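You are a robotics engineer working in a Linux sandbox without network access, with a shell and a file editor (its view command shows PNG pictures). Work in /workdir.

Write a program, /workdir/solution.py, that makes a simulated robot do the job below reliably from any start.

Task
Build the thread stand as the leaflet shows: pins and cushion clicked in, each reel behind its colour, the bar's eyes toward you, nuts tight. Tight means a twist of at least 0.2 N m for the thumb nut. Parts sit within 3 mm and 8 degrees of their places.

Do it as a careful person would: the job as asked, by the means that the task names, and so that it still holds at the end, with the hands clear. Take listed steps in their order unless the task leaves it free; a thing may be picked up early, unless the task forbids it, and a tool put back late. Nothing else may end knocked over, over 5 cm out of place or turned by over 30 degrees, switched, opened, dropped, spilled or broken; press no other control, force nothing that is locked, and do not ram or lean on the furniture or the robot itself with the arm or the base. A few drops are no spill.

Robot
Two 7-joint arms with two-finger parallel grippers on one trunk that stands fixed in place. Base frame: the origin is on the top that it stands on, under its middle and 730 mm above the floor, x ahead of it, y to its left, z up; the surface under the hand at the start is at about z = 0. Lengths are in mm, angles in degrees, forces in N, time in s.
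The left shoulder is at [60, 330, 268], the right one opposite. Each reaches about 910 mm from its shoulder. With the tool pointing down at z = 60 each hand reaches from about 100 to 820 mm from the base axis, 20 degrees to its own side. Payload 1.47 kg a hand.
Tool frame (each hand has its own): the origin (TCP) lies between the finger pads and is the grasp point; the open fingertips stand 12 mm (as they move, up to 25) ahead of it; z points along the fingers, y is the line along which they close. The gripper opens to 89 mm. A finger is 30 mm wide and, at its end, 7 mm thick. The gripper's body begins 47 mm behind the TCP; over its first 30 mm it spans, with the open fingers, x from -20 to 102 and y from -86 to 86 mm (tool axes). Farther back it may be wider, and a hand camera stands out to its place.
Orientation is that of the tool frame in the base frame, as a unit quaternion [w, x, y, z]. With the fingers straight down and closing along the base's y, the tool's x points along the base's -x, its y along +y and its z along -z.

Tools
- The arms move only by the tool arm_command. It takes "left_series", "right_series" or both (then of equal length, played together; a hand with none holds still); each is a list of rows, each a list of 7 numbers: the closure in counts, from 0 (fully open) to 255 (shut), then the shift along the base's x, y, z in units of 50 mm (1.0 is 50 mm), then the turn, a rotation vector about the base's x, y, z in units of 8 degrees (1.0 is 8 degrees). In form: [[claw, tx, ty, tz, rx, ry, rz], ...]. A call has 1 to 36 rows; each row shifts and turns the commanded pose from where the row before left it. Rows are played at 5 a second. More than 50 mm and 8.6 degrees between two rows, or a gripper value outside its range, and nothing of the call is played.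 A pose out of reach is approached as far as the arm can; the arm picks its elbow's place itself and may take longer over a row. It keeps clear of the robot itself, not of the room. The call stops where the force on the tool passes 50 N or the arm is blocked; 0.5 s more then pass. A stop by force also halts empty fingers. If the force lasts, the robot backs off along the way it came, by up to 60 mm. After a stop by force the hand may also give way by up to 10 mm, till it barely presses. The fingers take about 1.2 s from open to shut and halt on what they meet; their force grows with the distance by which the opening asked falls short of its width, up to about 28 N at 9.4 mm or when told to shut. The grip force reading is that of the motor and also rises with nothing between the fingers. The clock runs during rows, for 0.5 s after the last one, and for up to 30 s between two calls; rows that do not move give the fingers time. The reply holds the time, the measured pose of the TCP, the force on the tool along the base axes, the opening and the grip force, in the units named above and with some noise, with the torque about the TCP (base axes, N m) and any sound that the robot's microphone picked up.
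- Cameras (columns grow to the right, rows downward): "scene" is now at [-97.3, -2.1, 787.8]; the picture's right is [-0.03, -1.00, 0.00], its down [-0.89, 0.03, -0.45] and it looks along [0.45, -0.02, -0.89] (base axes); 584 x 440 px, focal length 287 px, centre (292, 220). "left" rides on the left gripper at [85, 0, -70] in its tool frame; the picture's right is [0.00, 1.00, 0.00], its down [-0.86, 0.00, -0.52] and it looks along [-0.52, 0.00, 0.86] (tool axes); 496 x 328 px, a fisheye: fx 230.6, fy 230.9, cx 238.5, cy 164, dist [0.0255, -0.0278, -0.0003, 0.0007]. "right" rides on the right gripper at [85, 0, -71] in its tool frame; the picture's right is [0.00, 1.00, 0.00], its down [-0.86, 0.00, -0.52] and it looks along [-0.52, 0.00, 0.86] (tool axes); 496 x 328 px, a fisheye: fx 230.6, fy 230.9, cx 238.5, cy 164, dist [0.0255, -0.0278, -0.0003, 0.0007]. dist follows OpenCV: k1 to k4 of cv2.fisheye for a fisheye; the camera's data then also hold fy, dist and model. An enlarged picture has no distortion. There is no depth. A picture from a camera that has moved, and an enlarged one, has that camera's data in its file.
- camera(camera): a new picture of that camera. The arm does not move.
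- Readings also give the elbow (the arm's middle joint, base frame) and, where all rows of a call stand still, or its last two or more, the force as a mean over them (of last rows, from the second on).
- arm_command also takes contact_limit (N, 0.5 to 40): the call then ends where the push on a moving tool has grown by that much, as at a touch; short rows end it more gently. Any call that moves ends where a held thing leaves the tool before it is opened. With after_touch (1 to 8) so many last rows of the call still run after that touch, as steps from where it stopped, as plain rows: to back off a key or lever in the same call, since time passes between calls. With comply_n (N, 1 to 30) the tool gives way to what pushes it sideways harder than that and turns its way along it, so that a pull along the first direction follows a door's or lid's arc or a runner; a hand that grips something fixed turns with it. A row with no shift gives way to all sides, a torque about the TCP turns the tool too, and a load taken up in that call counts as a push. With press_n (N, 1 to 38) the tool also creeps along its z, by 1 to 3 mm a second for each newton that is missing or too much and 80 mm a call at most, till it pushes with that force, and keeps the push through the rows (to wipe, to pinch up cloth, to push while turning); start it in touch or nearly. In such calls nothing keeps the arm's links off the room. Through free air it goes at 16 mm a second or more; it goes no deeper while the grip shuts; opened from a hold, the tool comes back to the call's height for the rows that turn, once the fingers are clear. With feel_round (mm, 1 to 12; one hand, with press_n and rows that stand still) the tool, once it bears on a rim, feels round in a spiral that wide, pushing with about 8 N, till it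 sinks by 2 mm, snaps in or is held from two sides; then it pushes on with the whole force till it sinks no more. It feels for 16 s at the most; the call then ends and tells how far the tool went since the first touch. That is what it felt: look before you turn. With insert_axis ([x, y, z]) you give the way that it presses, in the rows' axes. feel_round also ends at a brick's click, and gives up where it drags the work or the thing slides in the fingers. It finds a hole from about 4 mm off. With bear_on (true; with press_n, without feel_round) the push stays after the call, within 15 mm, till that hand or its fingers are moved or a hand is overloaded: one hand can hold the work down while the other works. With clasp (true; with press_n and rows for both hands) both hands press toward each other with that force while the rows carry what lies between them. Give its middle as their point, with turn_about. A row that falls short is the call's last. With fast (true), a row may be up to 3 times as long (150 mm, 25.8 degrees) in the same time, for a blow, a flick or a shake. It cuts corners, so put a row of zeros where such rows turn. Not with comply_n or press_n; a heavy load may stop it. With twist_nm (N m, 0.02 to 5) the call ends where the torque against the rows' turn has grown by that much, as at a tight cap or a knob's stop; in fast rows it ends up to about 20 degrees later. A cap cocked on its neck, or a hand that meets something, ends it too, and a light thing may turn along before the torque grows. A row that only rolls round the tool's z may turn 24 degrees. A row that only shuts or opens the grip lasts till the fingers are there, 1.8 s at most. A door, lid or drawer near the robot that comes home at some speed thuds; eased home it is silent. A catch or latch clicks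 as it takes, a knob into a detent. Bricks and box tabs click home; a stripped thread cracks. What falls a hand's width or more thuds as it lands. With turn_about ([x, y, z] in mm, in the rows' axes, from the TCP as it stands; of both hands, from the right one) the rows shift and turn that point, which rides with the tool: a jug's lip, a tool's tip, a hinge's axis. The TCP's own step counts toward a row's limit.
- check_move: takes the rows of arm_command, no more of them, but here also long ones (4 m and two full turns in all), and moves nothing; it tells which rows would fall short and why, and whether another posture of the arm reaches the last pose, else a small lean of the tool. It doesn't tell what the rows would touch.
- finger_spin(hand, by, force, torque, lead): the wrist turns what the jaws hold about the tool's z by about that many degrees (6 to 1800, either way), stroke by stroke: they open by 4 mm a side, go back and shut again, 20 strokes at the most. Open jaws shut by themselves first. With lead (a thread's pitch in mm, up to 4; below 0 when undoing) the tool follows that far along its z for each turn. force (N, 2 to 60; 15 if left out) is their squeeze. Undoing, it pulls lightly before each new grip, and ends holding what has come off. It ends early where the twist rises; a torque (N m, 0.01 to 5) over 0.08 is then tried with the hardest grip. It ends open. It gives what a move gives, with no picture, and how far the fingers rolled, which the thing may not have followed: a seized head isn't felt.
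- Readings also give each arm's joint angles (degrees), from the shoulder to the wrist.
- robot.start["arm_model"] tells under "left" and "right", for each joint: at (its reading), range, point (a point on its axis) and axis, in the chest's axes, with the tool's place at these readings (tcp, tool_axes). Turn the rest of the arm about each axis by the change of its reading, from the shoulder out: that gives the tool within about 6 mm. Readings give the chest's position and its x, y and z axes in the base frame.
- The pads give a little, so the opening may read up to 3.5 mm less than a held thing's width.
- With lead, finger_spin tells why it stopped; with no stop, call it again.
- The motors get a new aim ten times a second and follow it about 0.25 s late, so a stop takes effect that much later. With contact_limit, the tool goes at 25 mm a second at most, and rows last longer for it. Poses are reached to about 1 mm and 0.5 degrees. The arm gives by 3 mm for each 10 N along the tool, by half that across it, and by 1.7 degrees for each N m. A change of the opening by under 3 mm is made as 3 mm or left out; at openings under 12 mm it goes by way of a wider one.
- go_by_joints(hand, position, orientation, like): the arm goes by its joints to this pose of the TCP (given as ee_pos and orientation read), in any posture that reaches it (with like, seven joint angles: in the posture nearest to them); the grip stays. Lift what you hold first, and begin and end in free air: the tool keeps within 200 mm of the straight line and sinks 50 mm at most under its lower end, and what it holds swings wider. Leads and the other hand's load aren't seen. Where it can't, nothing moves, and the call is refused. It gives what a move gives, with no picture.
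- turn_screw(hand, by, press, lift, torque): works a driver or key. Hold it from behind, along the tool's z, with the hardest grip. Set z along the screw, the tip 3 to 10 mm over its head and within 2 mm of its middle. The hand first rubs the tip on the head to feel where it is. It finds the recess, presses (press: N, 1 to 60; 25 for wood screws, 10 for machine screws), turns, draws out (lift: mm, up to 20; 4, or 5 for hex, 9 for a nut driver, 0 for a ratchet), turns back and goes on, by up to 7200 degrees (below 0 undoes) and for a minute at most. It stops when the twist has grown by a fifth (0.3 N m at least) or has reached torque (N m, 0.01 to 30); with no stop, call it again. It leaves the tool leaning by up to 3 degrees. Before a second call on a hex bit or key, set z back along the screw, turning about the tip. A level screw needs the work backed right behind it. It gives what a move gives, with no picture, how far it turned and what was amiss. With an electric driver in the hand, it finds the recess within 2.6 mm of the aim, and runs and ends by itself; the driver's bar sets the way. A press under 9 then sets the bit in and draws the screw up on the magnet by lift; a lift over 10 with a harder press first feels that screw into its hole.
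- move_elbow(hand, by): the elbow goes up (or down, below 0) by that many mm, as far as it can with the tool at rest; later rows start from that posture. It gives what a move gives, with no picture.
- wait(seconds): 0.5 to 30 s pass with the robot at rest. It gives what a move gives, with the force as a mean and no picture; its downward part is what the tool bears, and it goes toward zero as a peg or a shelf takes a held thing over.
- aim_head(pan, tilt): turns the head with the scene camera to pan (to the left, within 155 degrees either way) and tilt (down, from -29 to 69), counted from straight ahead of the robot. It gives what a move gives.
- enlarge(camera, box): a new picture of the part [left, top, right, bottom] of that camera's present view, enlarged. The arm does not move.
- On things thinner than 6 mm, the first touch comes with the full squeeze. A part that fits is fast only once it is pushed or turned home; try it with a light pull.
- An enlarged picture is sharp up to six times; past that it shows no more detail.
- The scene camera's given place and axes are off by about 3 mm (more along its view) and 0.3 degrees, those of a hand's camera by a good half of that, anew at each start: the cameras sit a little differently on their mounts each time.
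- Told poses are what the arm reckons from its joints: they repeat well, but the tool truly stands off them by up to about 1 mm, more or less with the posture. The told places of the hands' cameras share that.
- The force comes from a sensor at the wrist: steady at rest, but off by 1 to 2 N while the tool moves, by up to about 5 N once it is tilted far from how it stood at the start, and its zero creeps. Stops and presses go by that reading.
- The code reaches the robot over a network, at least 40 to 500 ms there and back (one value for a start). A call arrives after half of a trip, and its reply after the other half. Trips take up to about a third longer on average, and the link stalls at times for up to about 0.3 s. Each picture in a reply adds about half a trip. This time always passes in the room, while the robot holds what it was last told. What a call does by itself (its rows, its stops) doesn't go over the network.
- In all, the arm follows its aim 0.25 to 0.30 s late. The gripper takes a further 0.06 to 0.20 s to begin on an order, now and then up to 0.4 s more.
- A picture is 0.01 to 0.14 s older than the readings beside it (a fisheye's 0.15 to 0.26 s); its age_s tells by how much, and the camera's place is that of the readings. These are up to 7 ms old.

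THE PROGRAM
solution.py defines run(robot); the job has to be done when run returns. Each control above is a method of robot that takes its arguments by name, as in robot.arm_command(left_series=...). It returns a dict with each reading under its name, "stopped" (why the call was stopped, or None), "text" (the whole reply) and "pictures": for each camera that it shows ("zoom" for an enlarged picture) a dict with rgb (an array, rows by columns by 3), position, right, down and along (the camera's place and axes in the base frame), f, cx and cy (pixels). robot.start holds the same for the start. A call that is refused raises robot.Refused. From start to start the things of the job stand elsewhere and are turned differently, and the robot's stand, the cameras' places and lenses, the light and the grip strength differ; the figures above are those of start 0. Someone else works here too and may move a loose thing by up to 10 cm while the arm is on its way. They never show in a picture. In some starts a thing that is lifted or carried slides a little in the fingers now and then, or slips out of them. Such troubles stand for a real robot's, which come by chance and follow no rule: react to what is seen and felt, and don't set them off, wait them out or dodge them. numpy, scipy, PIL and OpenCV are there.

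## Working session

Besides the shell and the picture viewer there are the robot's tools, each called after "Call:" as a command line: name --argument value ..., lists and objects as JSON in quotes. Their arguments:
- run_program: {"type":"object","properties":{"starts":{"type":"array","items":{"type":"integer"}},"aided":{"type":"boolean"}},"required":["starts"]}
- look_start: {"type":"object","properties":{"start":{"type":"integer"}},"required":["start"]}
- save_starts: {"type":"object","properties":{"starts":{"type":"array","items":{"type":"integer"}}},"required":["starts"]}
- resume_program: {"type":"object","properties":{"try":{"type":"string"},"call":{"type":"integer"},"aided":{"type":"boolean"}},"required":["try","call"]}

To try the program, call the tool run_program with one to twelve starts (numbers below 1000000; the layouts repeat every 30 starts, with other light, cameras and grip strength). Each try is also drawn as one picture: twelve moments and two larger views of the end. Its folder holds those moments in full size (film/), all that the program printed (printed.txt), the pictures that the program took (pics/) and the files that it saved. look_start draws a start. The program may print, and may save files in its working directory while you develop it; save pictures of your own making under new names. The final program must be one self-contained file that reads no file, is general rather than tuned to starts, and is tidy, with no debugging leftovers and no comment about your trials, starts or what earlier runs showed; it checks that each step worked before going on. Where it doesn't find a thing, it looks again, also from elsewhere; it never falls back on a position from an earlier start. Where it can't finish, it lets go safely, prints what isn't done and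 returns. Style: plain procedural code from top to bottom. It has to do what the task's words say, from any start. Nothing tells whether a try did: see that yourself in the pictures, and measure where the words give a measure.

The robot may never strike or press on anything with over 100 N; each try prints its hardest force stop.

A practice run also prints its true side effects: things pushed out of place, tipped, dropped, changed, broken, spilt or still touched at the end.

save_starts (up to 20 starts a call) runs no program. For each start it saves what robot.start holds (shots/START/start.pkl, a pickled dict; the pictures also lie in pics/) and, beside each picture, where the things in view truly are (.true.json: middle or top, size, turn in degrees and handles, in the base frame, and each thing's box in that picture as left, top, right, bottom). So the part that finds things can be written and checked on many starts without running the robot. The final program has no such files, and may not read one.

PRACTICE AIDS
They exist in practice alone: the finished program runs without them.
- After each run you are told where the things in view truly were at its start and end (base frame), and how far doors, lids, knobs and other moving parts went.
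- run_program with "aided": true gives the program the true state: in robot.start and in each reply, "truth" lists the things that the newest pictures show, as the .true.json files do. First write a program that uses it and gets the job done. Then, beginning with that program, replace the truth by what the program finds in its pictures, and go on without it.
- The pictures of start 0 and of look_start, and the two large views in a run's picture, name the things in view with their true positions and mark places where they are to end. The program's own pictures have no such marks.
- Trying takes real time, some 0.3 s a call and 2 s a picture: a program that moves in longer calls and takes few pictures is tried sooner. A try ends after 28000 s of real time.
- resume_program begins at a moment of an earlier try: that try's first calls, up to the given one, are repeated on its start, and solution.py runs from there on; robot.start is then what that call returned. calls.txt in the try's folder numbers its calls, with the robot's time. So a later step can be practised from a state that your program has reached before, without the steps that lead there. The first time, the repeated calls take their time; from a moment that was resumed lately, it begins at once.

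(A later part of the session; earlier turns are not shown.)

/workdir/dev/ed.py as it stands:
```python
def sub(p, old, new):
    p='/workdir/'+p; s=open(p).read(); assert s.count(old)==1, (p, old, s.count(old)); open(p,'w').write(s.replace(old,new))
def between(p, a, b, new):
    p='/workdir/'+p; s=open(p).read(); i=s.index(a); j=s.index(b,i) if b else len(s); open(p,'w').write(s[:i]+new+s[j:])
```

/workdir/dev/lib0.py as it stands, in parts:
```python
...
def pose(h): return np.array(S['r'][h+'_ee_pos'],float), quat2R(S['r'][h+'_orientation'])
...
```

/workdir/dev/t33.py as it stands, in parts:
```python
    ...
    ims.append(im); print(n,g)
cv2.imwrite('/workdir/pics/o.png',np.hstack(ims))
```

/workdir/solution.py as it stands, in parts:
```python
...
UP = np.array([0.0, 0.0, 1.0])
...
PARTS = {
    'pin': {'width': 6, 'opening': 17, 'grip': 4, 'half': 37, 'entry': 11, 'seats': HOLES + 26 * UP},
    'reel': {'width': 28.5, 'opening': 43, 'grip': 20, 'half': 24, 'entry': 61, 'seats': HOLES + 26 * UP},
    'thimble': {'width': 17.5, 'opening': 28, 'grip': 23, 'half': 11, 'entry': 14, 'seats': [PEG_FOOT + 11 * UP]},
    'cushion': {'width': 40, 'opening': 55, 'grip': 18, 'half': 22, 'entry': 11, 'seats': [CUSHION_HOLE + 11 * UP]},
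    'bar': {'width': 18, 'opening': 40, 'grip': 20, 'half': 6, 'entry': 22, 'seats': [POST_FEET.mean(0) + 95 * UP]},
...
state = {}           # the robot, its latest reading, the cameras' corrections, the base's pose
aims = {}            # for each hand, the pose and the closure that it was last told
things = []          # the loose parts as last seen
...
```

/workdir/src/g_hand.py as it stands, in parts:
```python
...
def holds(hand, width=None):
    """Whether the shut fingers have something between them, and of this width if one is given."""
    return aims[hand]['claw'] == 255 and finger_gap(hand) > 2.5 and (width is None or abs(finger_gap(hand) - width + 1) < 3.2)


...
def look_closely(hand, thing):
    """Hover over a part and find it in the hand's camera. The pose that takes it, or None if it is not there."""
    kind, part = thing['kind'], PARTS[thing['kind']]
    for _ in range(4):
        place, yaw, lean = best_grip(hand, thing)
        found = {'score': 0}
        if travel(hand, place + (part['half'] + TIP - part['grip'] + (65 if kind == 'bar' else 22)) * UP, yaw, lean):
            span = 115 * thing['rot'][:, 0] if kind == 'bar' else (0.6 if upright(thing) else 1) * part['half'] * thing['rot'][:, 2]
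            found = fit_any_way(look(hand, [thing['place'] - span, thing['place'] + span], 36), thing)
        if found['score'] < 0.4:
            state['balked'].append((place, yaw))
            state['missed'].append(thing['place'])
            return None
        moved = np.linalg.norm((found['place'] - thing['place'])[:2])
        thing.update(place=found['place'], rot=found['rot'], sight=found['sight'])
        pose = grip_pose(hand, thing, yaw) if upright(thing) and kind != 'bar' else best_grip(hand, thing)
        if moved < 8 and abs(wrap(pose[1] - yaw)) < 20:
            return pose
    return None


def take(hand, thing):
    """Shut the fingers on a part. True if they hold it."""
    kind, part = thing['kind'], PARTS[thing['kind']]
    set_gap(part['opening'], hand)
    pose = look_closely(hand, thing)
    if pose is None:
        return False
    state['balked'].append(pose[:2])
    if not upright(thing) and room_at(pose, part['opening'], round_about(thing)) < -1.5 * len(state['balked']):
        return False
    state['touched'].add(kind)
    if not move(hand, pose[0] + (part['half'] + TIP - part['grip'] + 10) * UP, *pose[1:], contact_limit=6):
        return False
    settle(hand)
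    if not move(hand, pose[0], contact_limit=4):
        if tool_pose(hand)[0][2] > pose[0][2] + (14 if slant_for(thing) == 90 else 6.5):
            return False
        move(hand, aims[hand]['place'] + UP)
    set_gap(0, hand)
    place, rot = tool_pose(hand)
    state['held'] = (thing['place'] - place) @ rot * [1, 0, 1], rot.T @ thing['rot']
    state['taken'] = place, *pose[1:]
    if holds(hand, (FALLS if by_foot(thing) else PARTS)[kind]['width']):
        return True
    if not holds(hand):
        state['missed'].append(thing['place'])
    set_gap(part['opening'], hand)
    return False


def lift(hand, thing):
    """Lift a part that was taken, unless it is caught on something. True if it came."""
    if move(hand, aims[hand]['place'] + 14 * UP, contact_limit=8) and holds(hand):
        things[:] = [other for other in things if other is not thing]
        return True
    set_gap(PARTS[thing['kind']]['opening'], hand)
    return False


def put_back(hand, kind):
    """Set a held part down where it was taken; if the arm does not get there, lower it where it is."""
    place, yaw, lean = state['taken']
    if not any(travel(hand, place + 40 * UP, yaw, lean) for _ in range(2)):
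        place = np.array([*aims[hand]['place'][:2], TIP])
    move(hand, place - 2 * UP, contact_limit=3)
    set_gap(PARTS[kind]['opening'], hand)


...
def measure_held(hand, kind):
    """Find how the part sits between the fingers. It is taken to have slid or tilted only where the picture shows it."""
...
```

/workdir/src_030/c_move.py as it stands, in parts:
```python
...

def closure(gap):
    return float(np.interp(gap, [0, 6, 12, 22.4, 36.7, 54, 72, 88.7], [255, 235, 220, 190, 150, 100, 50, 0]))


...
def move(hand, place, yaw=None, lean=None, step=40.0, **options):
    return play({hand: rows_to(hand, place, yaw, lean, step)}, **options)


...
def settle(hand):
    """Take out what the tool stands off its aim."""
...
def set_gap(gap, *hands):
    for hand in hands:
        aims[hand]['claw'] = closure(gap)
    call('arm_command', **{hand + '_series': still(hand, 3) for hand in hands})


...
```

```bash
cd /workdir; python - <<'E'
exec(open('dev/ed.py').read())
sub('src/c_move.py','''def closure(gap):''','''def load_on(hand):
    return -state['reading'][hand + '_contact_force'][2]


def closure(gap):''')
sub('src/g_hand.py','''    settle(hand)
    if not move(hand, pose[0], contact_limit=4):''','''    settle(hand)
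    state['unladen'] = load_on(hand)
    if not move(hand, pose[0], contact_limit=4):''')
between('src/g_hand.py','def lift(','def put_back(','''def lift(hand, thing):
    """Lift what was taken, unless it is caught on something or too heavy for a part. True if it came."""
    place = aims[hand]['place']
    if move(hand, place + 14 * UP, contact_limit=8) and holds(hand) and load_on(hand) < state['unladen'] + 1.7:
        things[:] = [other for other in things if other is not thing]
        return True
    if holds(hand):
        state['missed'].append(thing['place'])
        move(hand, place, contact_limit=3)
    set_gap(PARTS[thing['kind']]['opening'], hand)
    return False


''')
sub('src/g_hand.py','''        state['balked'].append((place, yaw))
        return False
    return holds(hand)''','''        state['balked'].append((place, yaw))
        measure_held(hand, kind)
        return False
    return holds(hand)''')
E
dev/mk.sh; cp -r src src_036; awk 'length>130' solution.py | wc -l;  awk 'length>120' solution.py | wc -l
```

```text
1457 solution.py
19
58
```

Call:
run_program --starts '[100,101,102,103,104,105]'

```text
start 100: the program ran to its end; ended at 1237 s after 463 calls; force stops 0; side effects: none; picture: runs/036_start100/film.png
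truly, at the start (base frame, mm): thread stand base middle [328.0, -57.0, 64.0], turned -16.0 degrees; cotton reel middle [375.0, 223.0, 30.0], turned 0.0 degrees; cotton reel middle [315.0, 287.0, 30.0], turned 0.0 degrees; cotton reel middle [435.0, 223.0, 30.0], turned 0.0 degrees; cotton reel middle [315.0, 223.0, 30.0], turned 0.0 degrees; cotton reel middle [435.0, 287.0, 30.0], turned 0.0 degrees; cotton reel middle [375.0, 287.0, 30.0], turned 0.0 degrees; thimble middle [317.0, -394.0, 11.0], turned -95.0 degrees; guide bar middle [405.0, -220.0, 20.0], turned 0.0 degrees; reel pin middle [300.0, -265.0, 45.0], turned 0.0 degrees; reel pin middle [300.0, -310.0, 45.0], turned 0.0 degrees; reel pin middle [335.0, -265.0, 45.0], turned 0.0 degrees; reel pin middle [335.0, -310.0, 45.0], turned 0.0 degrees; reel pin middle [370.0, -265.0, 45.0], turned 0.0 degrees; reel pin middle [370.0, -310.0, 45.0], turned 0.0 degrees; pin cushion middle [419.0, -288.0, 30.0], turned 0.0 degrees
truly, at the end (base frame, mm): thread stand base middle [240.0, 1.0, 64.0], turned -88.0 degrees; cotton reel middle [208.0, 107.0, 43.0], turned -101.0 degrees; cotton reel middle [210.0, 65.0, 43.0], turned -66.0 degrees; cotton reel middle [210.0, 22.0, 43.0], turned -60.0 degrees; cotton reel middle [212.0, -22.0, 43.0], turned -77.0 degrees; cotton reel middle [213.0, -65.0, 43.0], turned -84.0 degrees; cotton reel middle [214.0, -107.0, 43.0], turned -66.0 degrees; thimble middle [284.0, -42.0, 27.0], turned -30.0 degrees; guide bar middle [279.0, 2.0, 111.0], turned -89.0 degrees; reel pin middle [208.0, 108.0, 42.0], turned 29.0 degrees; reel pin middle [209.0, 65.0, 42.0], turned 78.0 degrees; reel pin middle [210.0, 22.0, 42.0], turned 100.0 degrees; reel pin middle [211.0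, -21.0, 42.0], turned 78.0 degrees; reel pin middle [212.0, -64.0, 42.0], turned 1.0 degrees; reel pin middle [213.0, -107.0, 42.0], turned 70.0 degrees; pin cushion middle [281.0, 42.0, 27.0], turned 37.0 degrees
The thread stand is built.

start 101: the program ran to its end; ended at 1402 s after 488 calls; force stops 0; side effects: none; picture: runs/036_start101/film.png
truly, at the start (base frame, mm): thread stand base middle [276.0, -11.0, 64.0], turned -170.0 degrees; cotton reel middle [325.0, 173.0, 30.0], turned 0.0 degrees; cotton reel middle [265.0, 237.0, 30.0], turned 0.0 degrees; cotton reel middle [385.0, 173.0, 30.0], turned 0.0 degrees; cotton reel middle [265.0, 173.0, 30.0], turned 0.0 degrees; cotton reel middle [385.0, 237.0, 30.0], turned 0.0 degrees; cotton reel middle [325.0, 237.0, 30.0], turned 0.0 degrees; thimble middle [304.0, -438.0, 11.0], turned -75.0 degrees; guide bar middle [355.0, -270.0, 20.0], turned 0.0 degrees; reel pin middle [250.0, -315.0, 45.0], turned 0.0 degrees; reel pin middle [250.0, -360.0, 45.0], turned 0.0 degrees; reel pin middle [285.0, -315.0, 45.0], turned 0.0 degrees; reel pin middle [285.0, -360.0, 45.0], turned 0.0 degrees; reel pin middle [320.0, -315.0, 45.0], turned 0.0 degrees; reel pin middle [320.0, -360.0, 45.0], turned 0.0 degrees; pin cushion middle [369.0, -338.0, 30.0], turned 0.0 degrees
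truly, at the end (base frame, mm): thread stand base middle [268.0, -41.0, 64.0], turned -91.0 degrees; cotton reel middle [240.0, 66.0, 43.0], turned -107.0 degrees; cotton reel middle [239.0, 23.0, 43.0], turned -49.0 degrees; cotton reel middle [239.0, -20.0, 43.0], turned -53.0 degrees; cotton reel middle [238.0, -63.0, 43.0], turned -67.0 degrees; cotton reel middle [237.0, -105.0, 43.0], turned -78.0 degrees; cotton reel middle [237.0, -148.0, 43.0], turned -53.0 degrees; thimble middle [310.0, -86.0, 27.0], turned -9.0 degrees; guide bar middle [306.0, -42.0, 111.0], turned -91.0 degrees; reel pin middle [240.0, 67.0, 42.0], turned 146.0 degrees; reel pin middle [239.0, 24.0, 42.0], turned -15.0 degrees; reel pin middle [238.0, -19.0, 42.0], turned 8.0 degrees; reel pin middle [237.0, -62.0, 42.0], turned 35.0 degrees; reel pin middle [237.0, -105.0, 42.0], turned 89.0 degrees; reel pin middle [236.0, -148.0, 42.0], turned 64.0 degrees; pin cushion middle [311.0, -2.0, 27.0], turned 44.0 degrees
The thread stand is built.

start 102: the program ran to its end; ended at 1463 s after 497 calls; force stops 0; side effects: none; picture: runs/036_start102/film.png
truly, at the start (base frame, mm): thread stand base middle [356.0, 138.0, 64.0], turned -22.0 degrees; cotton reel middle [375.0, 323.0, 30.0], turned 0.0 degrees; cotton reel middle [315.0, 387.0, 30.0], turned 0.0 degrees; cotton reel middle [435.0, 323.0, 30.0], turned 0.0 degrees; cotton reel middle [315.0, 323.0, 30.0], turned 0.0 degrees; cotton reel middle [435.0, 387.0, 30.0], turned 0.0 degrees; cotton reel middle [375.0, 387.0, 30.0], turned 0.0 degrees; thimble middle [450.0, -280.0, 9.0], turned -178.0 degrees; guide bar middle [405.0, -120.0, 20.0], turned 0.0 degrees; reel pin middle [300.0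, -165.0, 45.0], turned 0.0 degrees; reel pin middle [300.0, -210.0, 45.0], turned 0.0 degrees; reel pin middle [335.0, -165.0, 45.0], turned 0.0 degrees; reel pin middle [335.0, -210.0, 45.0], turned 0.0 degrees; reel pin middle [370.0, -165.0, 45.0], turned 0.0 degrees; reel pin middle [370.0, -210.0, 45.0], turned 0.0 degrees; pin cushion middle [419.0, -188.0, 30.0], turned 0.0 degrees
truly, at the end (base frame, mm): thread stand base middle [324.0, 89.0, 64.0], turned -88.0 degrees; cotton reel middle [289.0, 194.0, 43.0], turned -121.0 degrees; cotton reel middle [292.0, 152.0, 43.0], turned -90.0 degrees; cotton reel middle [293.0, 108.0, 43.0], turned -91.0 degrees; cotton reel middle [294.0, 66.0, 43.0], turned -90.0 degrees; cotton reel middle [296.0, 23.0, 43.0], turned -106.0 degrees; cotton reel middle [298.0, -20.0, 43.0], turned -89.0 degrees; thimble middle [368.0, 45.0, 27.0], turned -8.0 degrees; guide bar middle [362.0, 91.0, 111.0], turned -88.0 degrees; reel pin middle [291.0, 152.0, 42.0], turned 96.0 degrees; reel pin middle [289.0, 195.0, 42.0], turned 31.0 degrees; reel pin middle [294.0, 66.0, 42.0], turned 67.0 degrees; reel pin middle [293.0, 109.0, 42.0], turned 19.0 degrees; reel pin middle [298.0, -20.0, 42.0], turned 47.0 degrees; reel pin middle [296.0, 23.0, 42.0], turned 0.0 degrees; pin cushion middle [364.0, 131.0, 27.0], turned 22.0 degrees
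The thread stand is built.

start 103: the program ran to its end; ended at 1254 s after 447 calls; force stops 0; side effects: none; picture: runs/036_start103/film.png
truly, at the start (base frame, mm): thread stand base middle [302.0, -38.0, 64.0], turned -149.0 degrees; cotton reel middle [325.0, 223.0, 30.0], turned 0.0 degrees; cotton reel middle [265.0, 287.0, 30.0], turned 0.0 degrees; cotton reel middle [385.0, 223.0, 30.0], turned 0.0 degrees; cotton reel middle [265.0, 223.0, 30.0], turned 0.0 degrees; cotton reel middle [385.0, 287.0, 30.0], turned 0.0 degrees; cotton reel middle [325.0, 287.0, 30.0], turned 0.0 degrees; thimble middle [435.0, -402.0, 11.0], turned -70.0 degrees; guide bar middle [355.0, -220.0, 20.0], turned 0.0 degrees; reel pin middle [250.0, -265.0, 45.0], turned 0.0 degrees; reel pin middle [250.0, -310.0, 45.0], turned 0.0 degrees; reel pin middle [285.0, -265.0, 45.0], turned 0.0 degrees; reel pin middle [285.0, -310.0, 45.0], turned 0.0 degrees; reel pin middle [320.0, -265.0, 45.0], turned 0.0 degrees; reel pin middle [320.0, -310.0, 45.0], turned 0.0 degrees; pin cushion middle [369.0, -288.0, 30.0], turned 0.0 degrees
truly, at the end (base frame, mm): thread stand base middle [240.0, 1.0, 64.0], turned -92.0 degrees; cotton reel middle [214.0, 108.0, 43.0], turned -107.0 degrees; cotton reel middle [211.0, 67.0, 43.0], turned -48.0 degrees; cotton reel middle [211.0, 23.0, 43.0], turned -52.0 degrees; cotton reel middle [209.0, -21.0, 43.0], turned -67.0 degrees; cotton reel middle [208.0, -63.0, 43.0], turned -90.0 degrees; cotton reel middle [207.0, -106.0, 43.0], turned -126.0 degrees; thimble middle [281.0, -46.0, 27.0], turned -10.0 degrees; guide bar middle [278.0, 0.0, 111.0], turned -92.0 degrees; reel pin middle [214.0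, 109.0, 42.0], turned 150.0 degrees; reel pin middle [212.0, 66.0, 42.0], turned -47.0 degrees; reel pin middle [209.0, -20.0, 42.0], turned 66.0 degrees; reel pin middle [211.0, 23.0, 42.0], turned 89.0 degrees; reel pin middle [208.0, -63.0, 42.0], turned 4.0 degrees; reel pin middle [206.0, -106.0, 42.0], turned 101.0 degrees; pin cushion middle [283.0, 39.0, 27.0], turned 30.0 degrees
The thread stand is built.

start 104: the program ran to its end; ended at 1469 s after 537 calls; force stops 0; side effects: none; picture: runs/036_start104/film.png
truly, at the start (base frame, mm): thread stand base middle [248.0, 16.0, 64.0], turned 160.0 degrees; cotton reel middle [275.0, 223.0, 30.0], turned 0.0 degrees; cotton reel middle [215.0, 287.0, 30.0], turned 0.0 degrees; cotton reel middle [335.0, 223.0, 30.0], turned 0.0 degrees; cotton reel middle [215.0, 223.0, 30.0], turned 0.0 degrees; cotton reel middle [335.0, 287.0, 30.0], turned 0.0 degrees; cotton reel middle [275.0, 287.0, 30.0], turned 0.0 degrees; thimble middle [337.0, -405.0, 11.0], turned 17.0 degrees; guide bar middle [305.0, -220.0, 20.0], turned 0.0 degrees; reel pin middle [200.0, -265.0, 45.0], turned 0.0 degrees; reel pin middle [200.0, -310.0, 45.0], turned 0.0 degrees; reel pin middle [235.0, -265.0, 45.0], turned 0.0 degrees; reel pin middle [235.0, -310.0, 45.0], turned 0.0 degrees; reel pin middle [270.0, -265.0, 45.0], turned 0.0 degrees; reel pin middle [270.0, -310.0, 45.0], turned 0.0 degrees; pin cushion middle [319.0, -288.0, 30.0], turned 0.0 degrees
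truly, at the end (base frame, mm): thread stand base middle [240.0, 4.0, 64.0], turned -91.0 degrees; cotton reel middle [213.0, 113.0, 43.0], turned 59.0 degrees; cotton reel middle [212.0, 70.0, 43.0], turned -78.0 degrees; cotton reel middle [211.0, 26.0, 43.0], turned -53.0 degrees; cotton reel middle [209.0, -17.0, 43.0], turned -66.0 degrees; cotton reel middle [209.0, -60.0, 43.0], turned -114.0 degrees; cotton reel middle [208.0, -102.0, 43.0], turned -60.0 degrees; thimble middle [282.0, -41.0, 27.0], turned 85.0 degrees; guide bar middle [278.0, 3.0, 111.0], turned -91.0 degrees; reel pin middle [213.0, 112.0, 42.0], turned 84.0 degrees; reel pin middle [212.0, 69.0, 42.0], turned 7.0 degrees; reel pin middle [211.0, 26.0, 42.0], turned -58.0 degrees; reel pin middle [210.0, -17.0, 42.0], turned -28.0 degrees; reel pin middle [207.0, -103.0, 42.0], turned 39.0 degrees; reel pin middle [209.0, -60.0, 42.0], turned 8.0 degrees; pin cushion middle [283.0, 43.0, 27.0], turned 36.0 degrees
The thread stand is built.

start 105: the program ran to its end; ended at 1424 s after 557 calls; force stops 0; side effects: none; picture: runs/036_start105/film.png
truly, at the start (base frame, mm): thread stand base middle [283.0, -3.0, 64.0], turned 94.0 degrees; cotton reel middle [275.0, 223.0, 30.0], turned 0.0 degrees; cotton reel middle [215.0, 287.0, 30.0], turned 0.0 degrees; cotton reel middle [335.0, 223.0, 30.0], turned 0.0 degrees; cotton reel middle [215.0, 223.0, 30.0], turned 0.0 degrees; cotton reel middle [335.0, 287.0, 30.0], turned 0.0 degrees; cotton reel middle [275.0, 287.0, 30.0], turned 0.0 degrees; thimble middle [324.0, -401.0, 11.0], turned 119.0 degrees; guide bar middle [305.0, -220.0, 20.0], turned 0.0 degrees; reel pin middle [200.0, -265.0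, 45.0], turned 0.0 degrees; reel pin middle [200.0, -310.0, 45.0], turned 0.0 degrees; reel pin middle [235.0, -265.0, 45.0], turned 0.0 degrees; reel pin middle [235.0, -310.0, 45.0], turned 0.0 degrees; reel pin middle [270.0, -265.0, 45.0], turned 0.0 degrees; reel pin middle [270.0, -310.0, 45.0], turned 0.0 degrees; pin cushion middle [319.0, -288.0, 30.0], turned 0.0 degrees
truly, at the end (base frame, mm): thread stand base middle [240.0, -3.0, 64.0], turned -92.0 degrees; cotton reel middle [213.0, 105.0, 43.0], turned -107.0 degrees; cotton reel middle [212.0, 62.0, 43.0], turned -77.0 degrees; cotton reel middle [211.0, 20.0, 43.0], turned 22.0 degrees; cotton reel middle [209.0, -23.0, 43.0], turned -67.0 degrees; cotton reel middle [208.0, -67.0, 43.0], turned -54.0 degrees; cotton reel middle [207.0, -110.0, 43.0], turned -45.0 degrees; thimble middle [280.0, -49.0, 27.0], turned -175.0 degrees; guide bar middle [278.0, -4.0, 111.0], turned -92.0 degrees; reel pin middle [212.0, 62.0, 42.0], turned -101.0 degrees; reel pin middle [214.0, 105.0, 42.0], turned -161.0 degrees; reel pin middle [209.0, -24.0, 42.0], turned -4.0 degrees; reel pin middle [211.0, 19.0, 42.0], turned -17.0 degrees; reel pin middle [208.0, -67.0, 42.0], turned -2.0 degrees; reel pin middle [206.0, -110.0, 42.0], turned 54.0 degrees; pin cushion middle [283.0, 35.0, 27.0], turned 30.0 degrees
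The thread stand is built.
```

View /workdir/runs/036_start104/film.png

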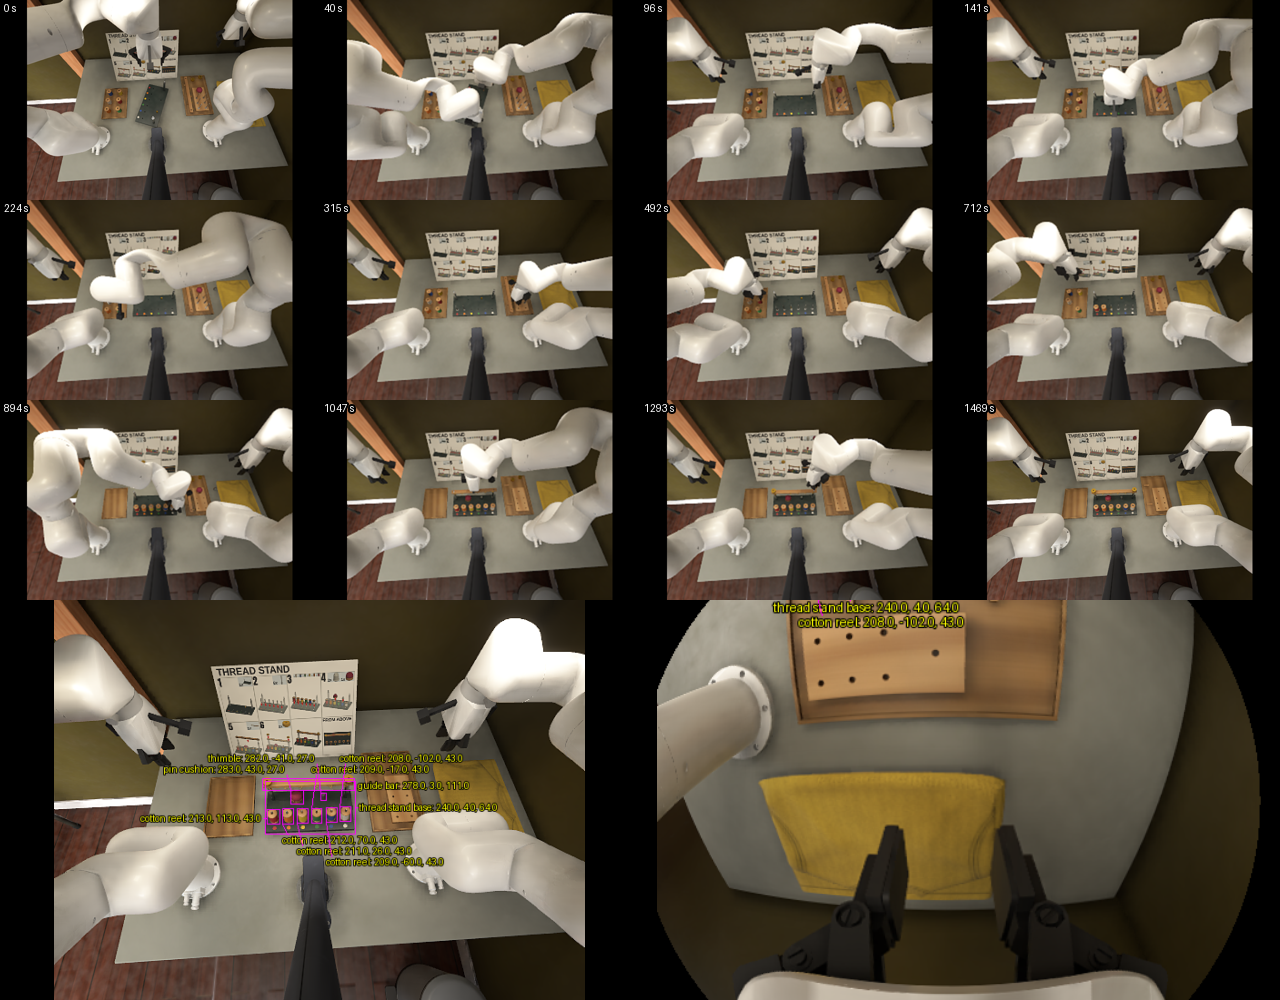

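```bash
cd /workdir; cp solution.py clean_036.py; ls runs/036_start104 runs/036_start104/film; ls runs/036_start104/pics | tail -4; cat runs/036_start104/printed.txt; tail -12 runs/036_start104/calls.txt
```

```text
runs/036_start104:
calls.txt
film
film.png
pics
printed.txt
solution.py

runs/036_start104/film:
00_0s.png
01_40s.png
02_96s.png
03_141s.png
04_224s.png
05_315s.png
06_492s.png
07_712s.png
08_894s.png
09_1047s.png
10_1293s.png
11_1469s.png
581_zoom.json
581_zoom.png
593_zoom.json
593_zoom.png
The thread stand is built.
526 1298.0 s arm_command
527 1299.3 s arm_command
528 1301.7 s arm_command
529 1365.3 s finger_spin
530 1426.8 s finger_spin
531 1460.2 s finger_spin
532 1461.5 s arm_command
533 1462.8 s arm_command
534 1463.0 s enlarge
535 1464.5 s go_by_joints
536 1465.8 s arm_command
537 1469.2 s go_by_joints
```

```bash
cd /workdir; cat > dev/end.py <<'E'
import sys,glob,cv2,numpy as np,json,re
rows=[]
for d in sorted(glob.glob('/workdir/runs/'+sys.argv[1]),key=lambda d:int(d.split('start')[1])):
    im=cv2.imread(sorted(glob.glob(d+'/film/*.png'))[-1])
    H,W=im.shape[:2]; c=im[int(.30*H):int(.66*H),int(.30*W):int(.70*W)]
    c=cv2.resize(c,(450,306),interpolation=cv2.INTER_CUBIC); cv2.putText(c,d.split('/')[-1],(3,14),0,0.5,(0,255,255),1)
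    z=cv2.resize(cv2.imread(sorted(glob.glob(d+'/pics/*.png'),key=lambda f:int(f.split('/')[-1].split('_')[0]))[-1]),(153,153))
    z=np.vstack([z,np.zeros_like(z)])
    rows.append(np.hstack([c,z]))
    print(d.split('/')[-1], 'spins', open(d+'/calls.txt').read().count('finger_spin'))
while len(rows)%3: rows.append(np.zeros_like(rows[0]))
cv2.imwrite('/workdir/pics/o.png',np.vstack([np.hstack(rows[i:i+3]) for i in range(0,len(rows),3)]))
E
python dev/end.py '036*'
```

```text
036_start100 spins 6
036_start101 spins 6
036_start102 spins 6
036_start103 spins 6
036_start104 spins 6
036_start105 spins 6
```

View /workdir/pics/o.png

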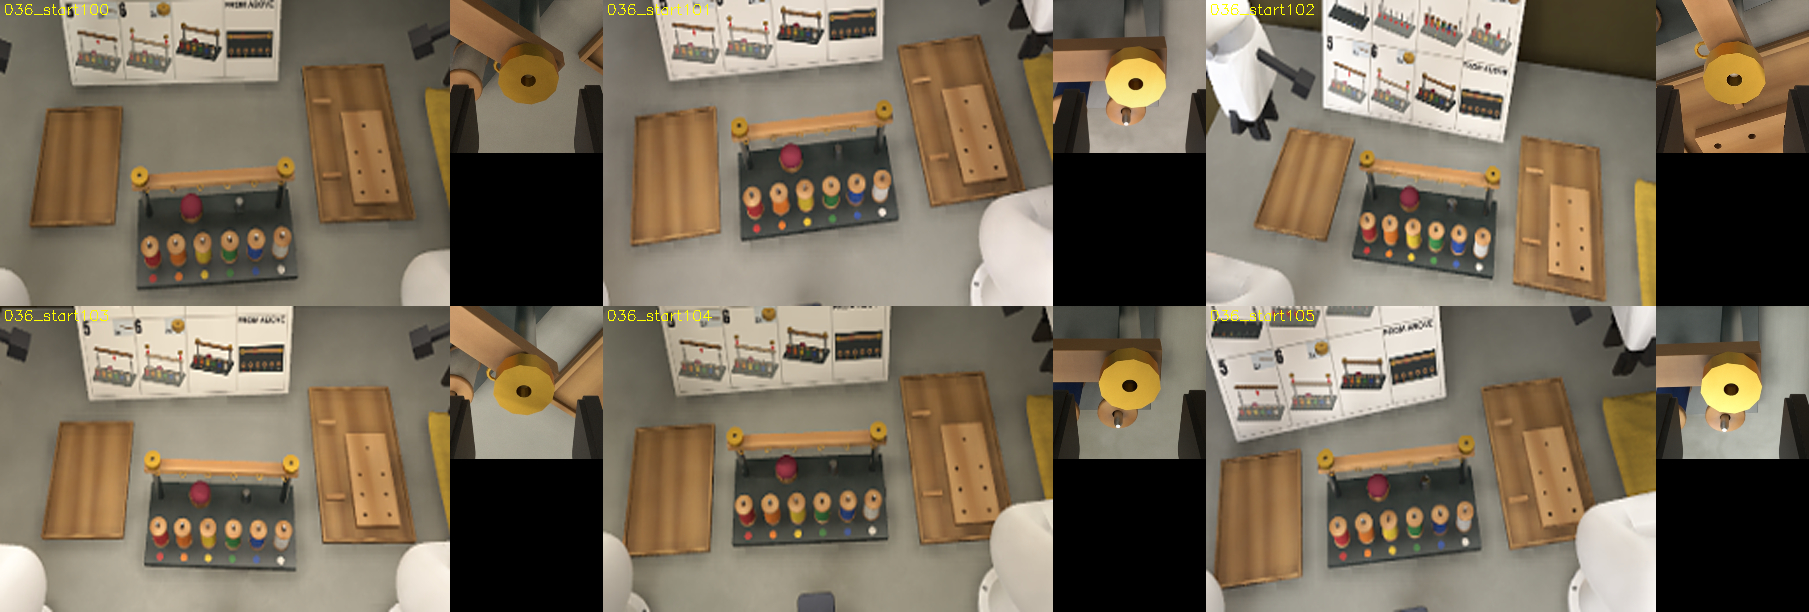

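```bash
cd /workdir; for f in src/*.py; do awk -v f=$f 'length>120{print f":"NR": "$0}' $f; done | cut -c5- ; python - <<'E'
import re,glob
s=open('/workdir/solution.py').read()
for n in re.findall(r'^def (\w+)|^([A-Z_]+) =',s,re.M):
    n=n[0] or n[1]
    if len(re.findall(r'\b'+n+r'\b',s))<2: print('unused',n)
for k in set(re.findall(r"state\['([\w ]+)'\]",s)): print(k,len(re.findall(r"state\['"+k+r"'\]",s)),end='; ')
E
```

```text
b_shapes.py:6:     'pin': {'profile': [(2, -37), (2.9, -36), (2.9, -26), (6.05, -26), (6.05, -23.15), (3, -23.15), (3, 33.7), (1.5, 37)],
c_move.py:33:     """How the wrist would have to shift from over this place to be neither too near its shoulder nor under the wall cabinet."""
c_move.py:48:     return np.array([heading(way), 0.19 * reach - 89, 0, 184 - 0.17 * reach, twist, bend, roll]) * np.resize([-SIDE[hand], 1], 7)
c_move.py:91:         astray = np.linalg.norm(place - aims[hand]['place']) > 10 or np.linalg.norm(turn_between(rot, aims[hand]['rot'])) > 5
c_move.py:103:     """Go through free air by the joints, which keeps the elbow up and off the side wall; if need be by way of the resting place."""
c_move.py:111:         return detour and swing(hand, rest_place(hand), 90 * SIDE[hand], 0, False) and swing(hand, place, yaw, lean, False)
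c_move.py:152:     """Take the hands aside, out of the scene camera's view of the work; farther out, they leave all room to the other."""
d_see.py:9:             'eye': (raw['position'] - place) @ rot, 'axes': rot.T @ np.array([raw['right'], raw['down'], raw['along']]).T,
d_see.py:30:     return corrected({'rgb': raw['rgb'].astype(np.float32), 'eye': place + rot @ camera['eye'], 'axes': rot @ camera['axes'],
d_see.py:207:     boxes, middles = cv2.connectedComponentsWithStats(cv2.dilate(cv2.erode(marked, np.ones((3, 3))), np.ones((7, 7))))[2:]
d_see.py:215:     """For many poses of a rod and some places along it: how much the colours inside it differ from those on both sides, 0 to 1."""
d_see.py:227:     """A lying pin mirrors the room and has no clear outline: it shows as a streak of its length with a collar near one end."""
e_base.py:93:     views = [(pic, edge_matches(pic, 'base', found['place'], found['rot'], 2)) for pic, found in views if found['score'] > 0.45]
e_base.py:115:     found = best_of(fit(pic, 'fingers', place + y * rot[:, 1], rot, [0, 2, 0, 0, 0, 0], rot, (6, 3, 2)) for y in range(-2, 3))
e_base.py:125:     for x, y, z, yaw in ((0, 10, 200, 10), (0, -25, 85, 0), (-20, -45, 185, 90), (0, -90, 185, 180), (20, -45, 185, 250)):
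f_find.py:8:     """The heights and rotations of a part whose lowest point is at this height, at tilts a step apart; a reel's ends are alike."""
f_find.py:25:     return seen_in(pic, fit(pic, kind, place, rot, [3, 3, doubt, doubt * free, doubt * free, 5 * free], reaches=reaches))
f_find.py:29:     """The best fit of a part in a close picture, about as it was last seen; the bar and a fallen part also end for end."""
f_find.py:40:     """The pose of a lying pin that suits all these pictures best, from guesses strewn ever more closely round the best ones."""
f_find.py:44:         poses = poses + scale * random.normal(size=poses.shape) + np.outer(random.random(len(poses)) < 0.1, [0, 0, 0, 180, 0])
f_find.py:50:     return seen_in(views[-1], {'kind': 'pin', 'place': poses[0, :3], 'rot': rots[best[0]], 'score': scores[-1, best[0]]})
f_find.py:72:     return [{'kind': seat['kind'], 'place': on_base(seat['at']), 'rot': state['base'][1]} for seat in seats if seat['done']]
f_find.py:83:         return abs(find['sight'] @ find['rot'][:, 2]) < 0.965 and any(unlike(find, seat) < 0.65 for seat in open_seats(kind))
f_find.py:85:     return {'pin': steel, 'thimble': steel, 'cushion': red > 0.45 > yellow - 0.2 or not upright(find), 'nut': yellow > 0.65}.get(kind, True)
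f_find.py:90:     taken = [(seat['at'], 11 + 8 * (seat['kind'] in ('reel', 'cushion'))) for seat in seats if seat['done'] or seat['tried']]
f_find.py:92:         taken += [(PEG_FOOT + 7 * UP, 11)] + [(foot + height * UP, 11) for foot in POST_FEET for height in range(5, 111, 15)]
f_find.py:122:     """The likeliest fits of a kind: the bar's by its holes; in a picture of changes, one for each patch that no known part explains."""
f_find.py:132:         guesses = [guess for middle in patches for guess in search(pic, kind, poses, middle[:2] - 14, middle[:2] + 14, 2, 1)]
f_find.py:150:     """The base and the table before it, seen by a hand from the far side: what the mast and the seated parts hide from the head."""
f_find.py:153:     pics = [look('left', [(x, place[1] + y + dy, 10) for x in (90, place[0] + 70) for dy in (-110, 110)], 0) for y in (-170, 0, 170) if there]
f_find.py:159:     """Look over the table from the head and both hands for the loose parts; for this seat's, also fallen or half hidden."""
f_find.py:171:         state.update({'first tiles': tiles, 'first things': [dict(thing) for thing in things], 'farthest': np.max(state['spots'], 0)[0]})
f_find.py:187:     found = best_of(fit(pic, kind, place + height * UP, state['base'][1], [1, 1, 2, 0, 0, 0.5 * (kind == 'bar')], reaches=(8, 5, 3, 2))
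f_find.py:189:     return dict(found, doubtful=False) if found['score'] > 0.4 and np.linalg.norm((found['place'] - place)[:2]) < 3 else None
f_find.py:197:     """The loose part that belongs in a seat: a reel by its colour; else one that was seen clearly, first of all if it is in the way."""
f_find.py:200:         return max(parts, key=lambda thing: (thing['merit'] > 0.56, in_the_way(thing) != bool(state['balked']), -thing['place'][0]), default=None)
f_find.py:204:         if free[n] is seat and all(unlike(parts[k], seat) < unlike(parts[k], other) + 0.17 for other in seats if 'tint' in other):
g_hand.py:7:                      + [surface(thing['kind'], thing['place'], thing['rot']) for thing in things + seated() if thing is not without])
g_hand.py:15:     return min(np.max([back - x, x - front, np.abs(y) - side, z - end], axis=0).min() for back, front, side, end in boxes)
g_hand.py:29:         balked = sum(max(0, 1 - abs(wrap(2 * (yaw - other))) / 90) + (abs(wrap(yaw - other)) < 40) + max(0, 1 - np.linalg.norm(place - at) / 20)
g_hand.py:31:         return min(room_at(pose, gap, points), 9) - 0.01 * roll - 0.5 * max(roll - 135, 0) - 0.2 * abs(lean) - cramped - 5 * balked
g_hand.py:40:     return aims[hand]['claw'] == 255 and finger_gap(hand) > 2.5 and (width is None or abs(finger_gap(hand) - width + 1) < 3.2)
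g_hand.py:71:         choices = [(share * PARTS[kind]['half'], askew) for share in (0, 0.2, -0.1, 0.4, 0.6, 0.8) for askew in (0, -15, 15, 30)]
g_hand.py:72:     return [(thing['place'] + along * axis - tool_rot(yaw, square + askew) @ [-0.3 * askew, 0, TIP - 7 * (slant == 90)], yaw, square + askew)
g_hand.py:83:     """The roomiest grip with no neighbour before the camera; for the bar, one that suits the wrist at both ends of the way."""
g_hand.py:90:     yaws = [yaw for yaw in range(0, 360, 6) if all(abs(wrap(yaw - heading(way))) > 9 for way in ways if np.linalg.norm(way) < 60)]
g_hand.py:94:         poses = [pose for yaw in (yaws if axis[2] < -0.999 else (heading(axis), heading(-axis))) for pose in fallen_grips(thing, yaw)]
g_hand.py:105:             span = 115 * thing['rot'][:, 0] if kind == 'bar' else (0.6 if upright(thing) else 1) * part['half'] * thing['rot'][:, 2]
g_hand.py:250:             places = place + np.array([(x, 0, z + dz) for x in np.arange(-10, 10, 0.5) for dz in np.arange(0, 4, 0.5)]) @ rot.T
g_hand.py:260:     """Find how the part sits between the fingers. It is taken to have slid or tilted only where the picture shows it."""
g_hand.py:266:     stayed = fit(pic, kind, place + rot @ offset, rot @ turn, [1, 0.2, 1, 0, 0.2, 0.3 * (kind == 'bar')], rot, (16, 10, 6, 4, 3, 2))
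g_hand.py:280:     found = base_in(look(hand, on_base(np.vstack([CORNERS * [0.8, 1, 1], seat['at']])), 10), [3, 3, 0 if hidden else 1, 0, 0, 1])
g_hand.py:304:     place, yaw, lean = roomiest(hand, [seated_pose(kind, middle, yaw) for yaw in range(0, 360, 6)], part['opening'], points)
g_hand.py:340:     """Press a pin or the cushion into its hole; if it does not click, set it straight and press again. True if it is in."""
g_hand.py:370:     """Get the part into its seat. The bar would cock if it were pressed on a post's tip: it is tried lightly at spots in a spiral."""
g_hand.py:376:     """Press a part that stands in its seat home with the shut fingers. True if it clicked or is as low as it belongs."""
h_run.py:4:     """Fetch the part for a seat and put it there; after any trouble, look over the table and at the seat. True if it sits."""
h_run.py:46:     seats[:] = [{'kind': kind, 'at': at, 'done': False, 'tried': False} for kind, part in PARTS.items() for at in part['seats']]
taken 2; base 19; first tiles 1; unladen 2; reading 7; spots 4; missed 5; first things 1; held 14; touched 3; cameras 6; robot 2; farthest 2; clicked 6; balked 8; 
```

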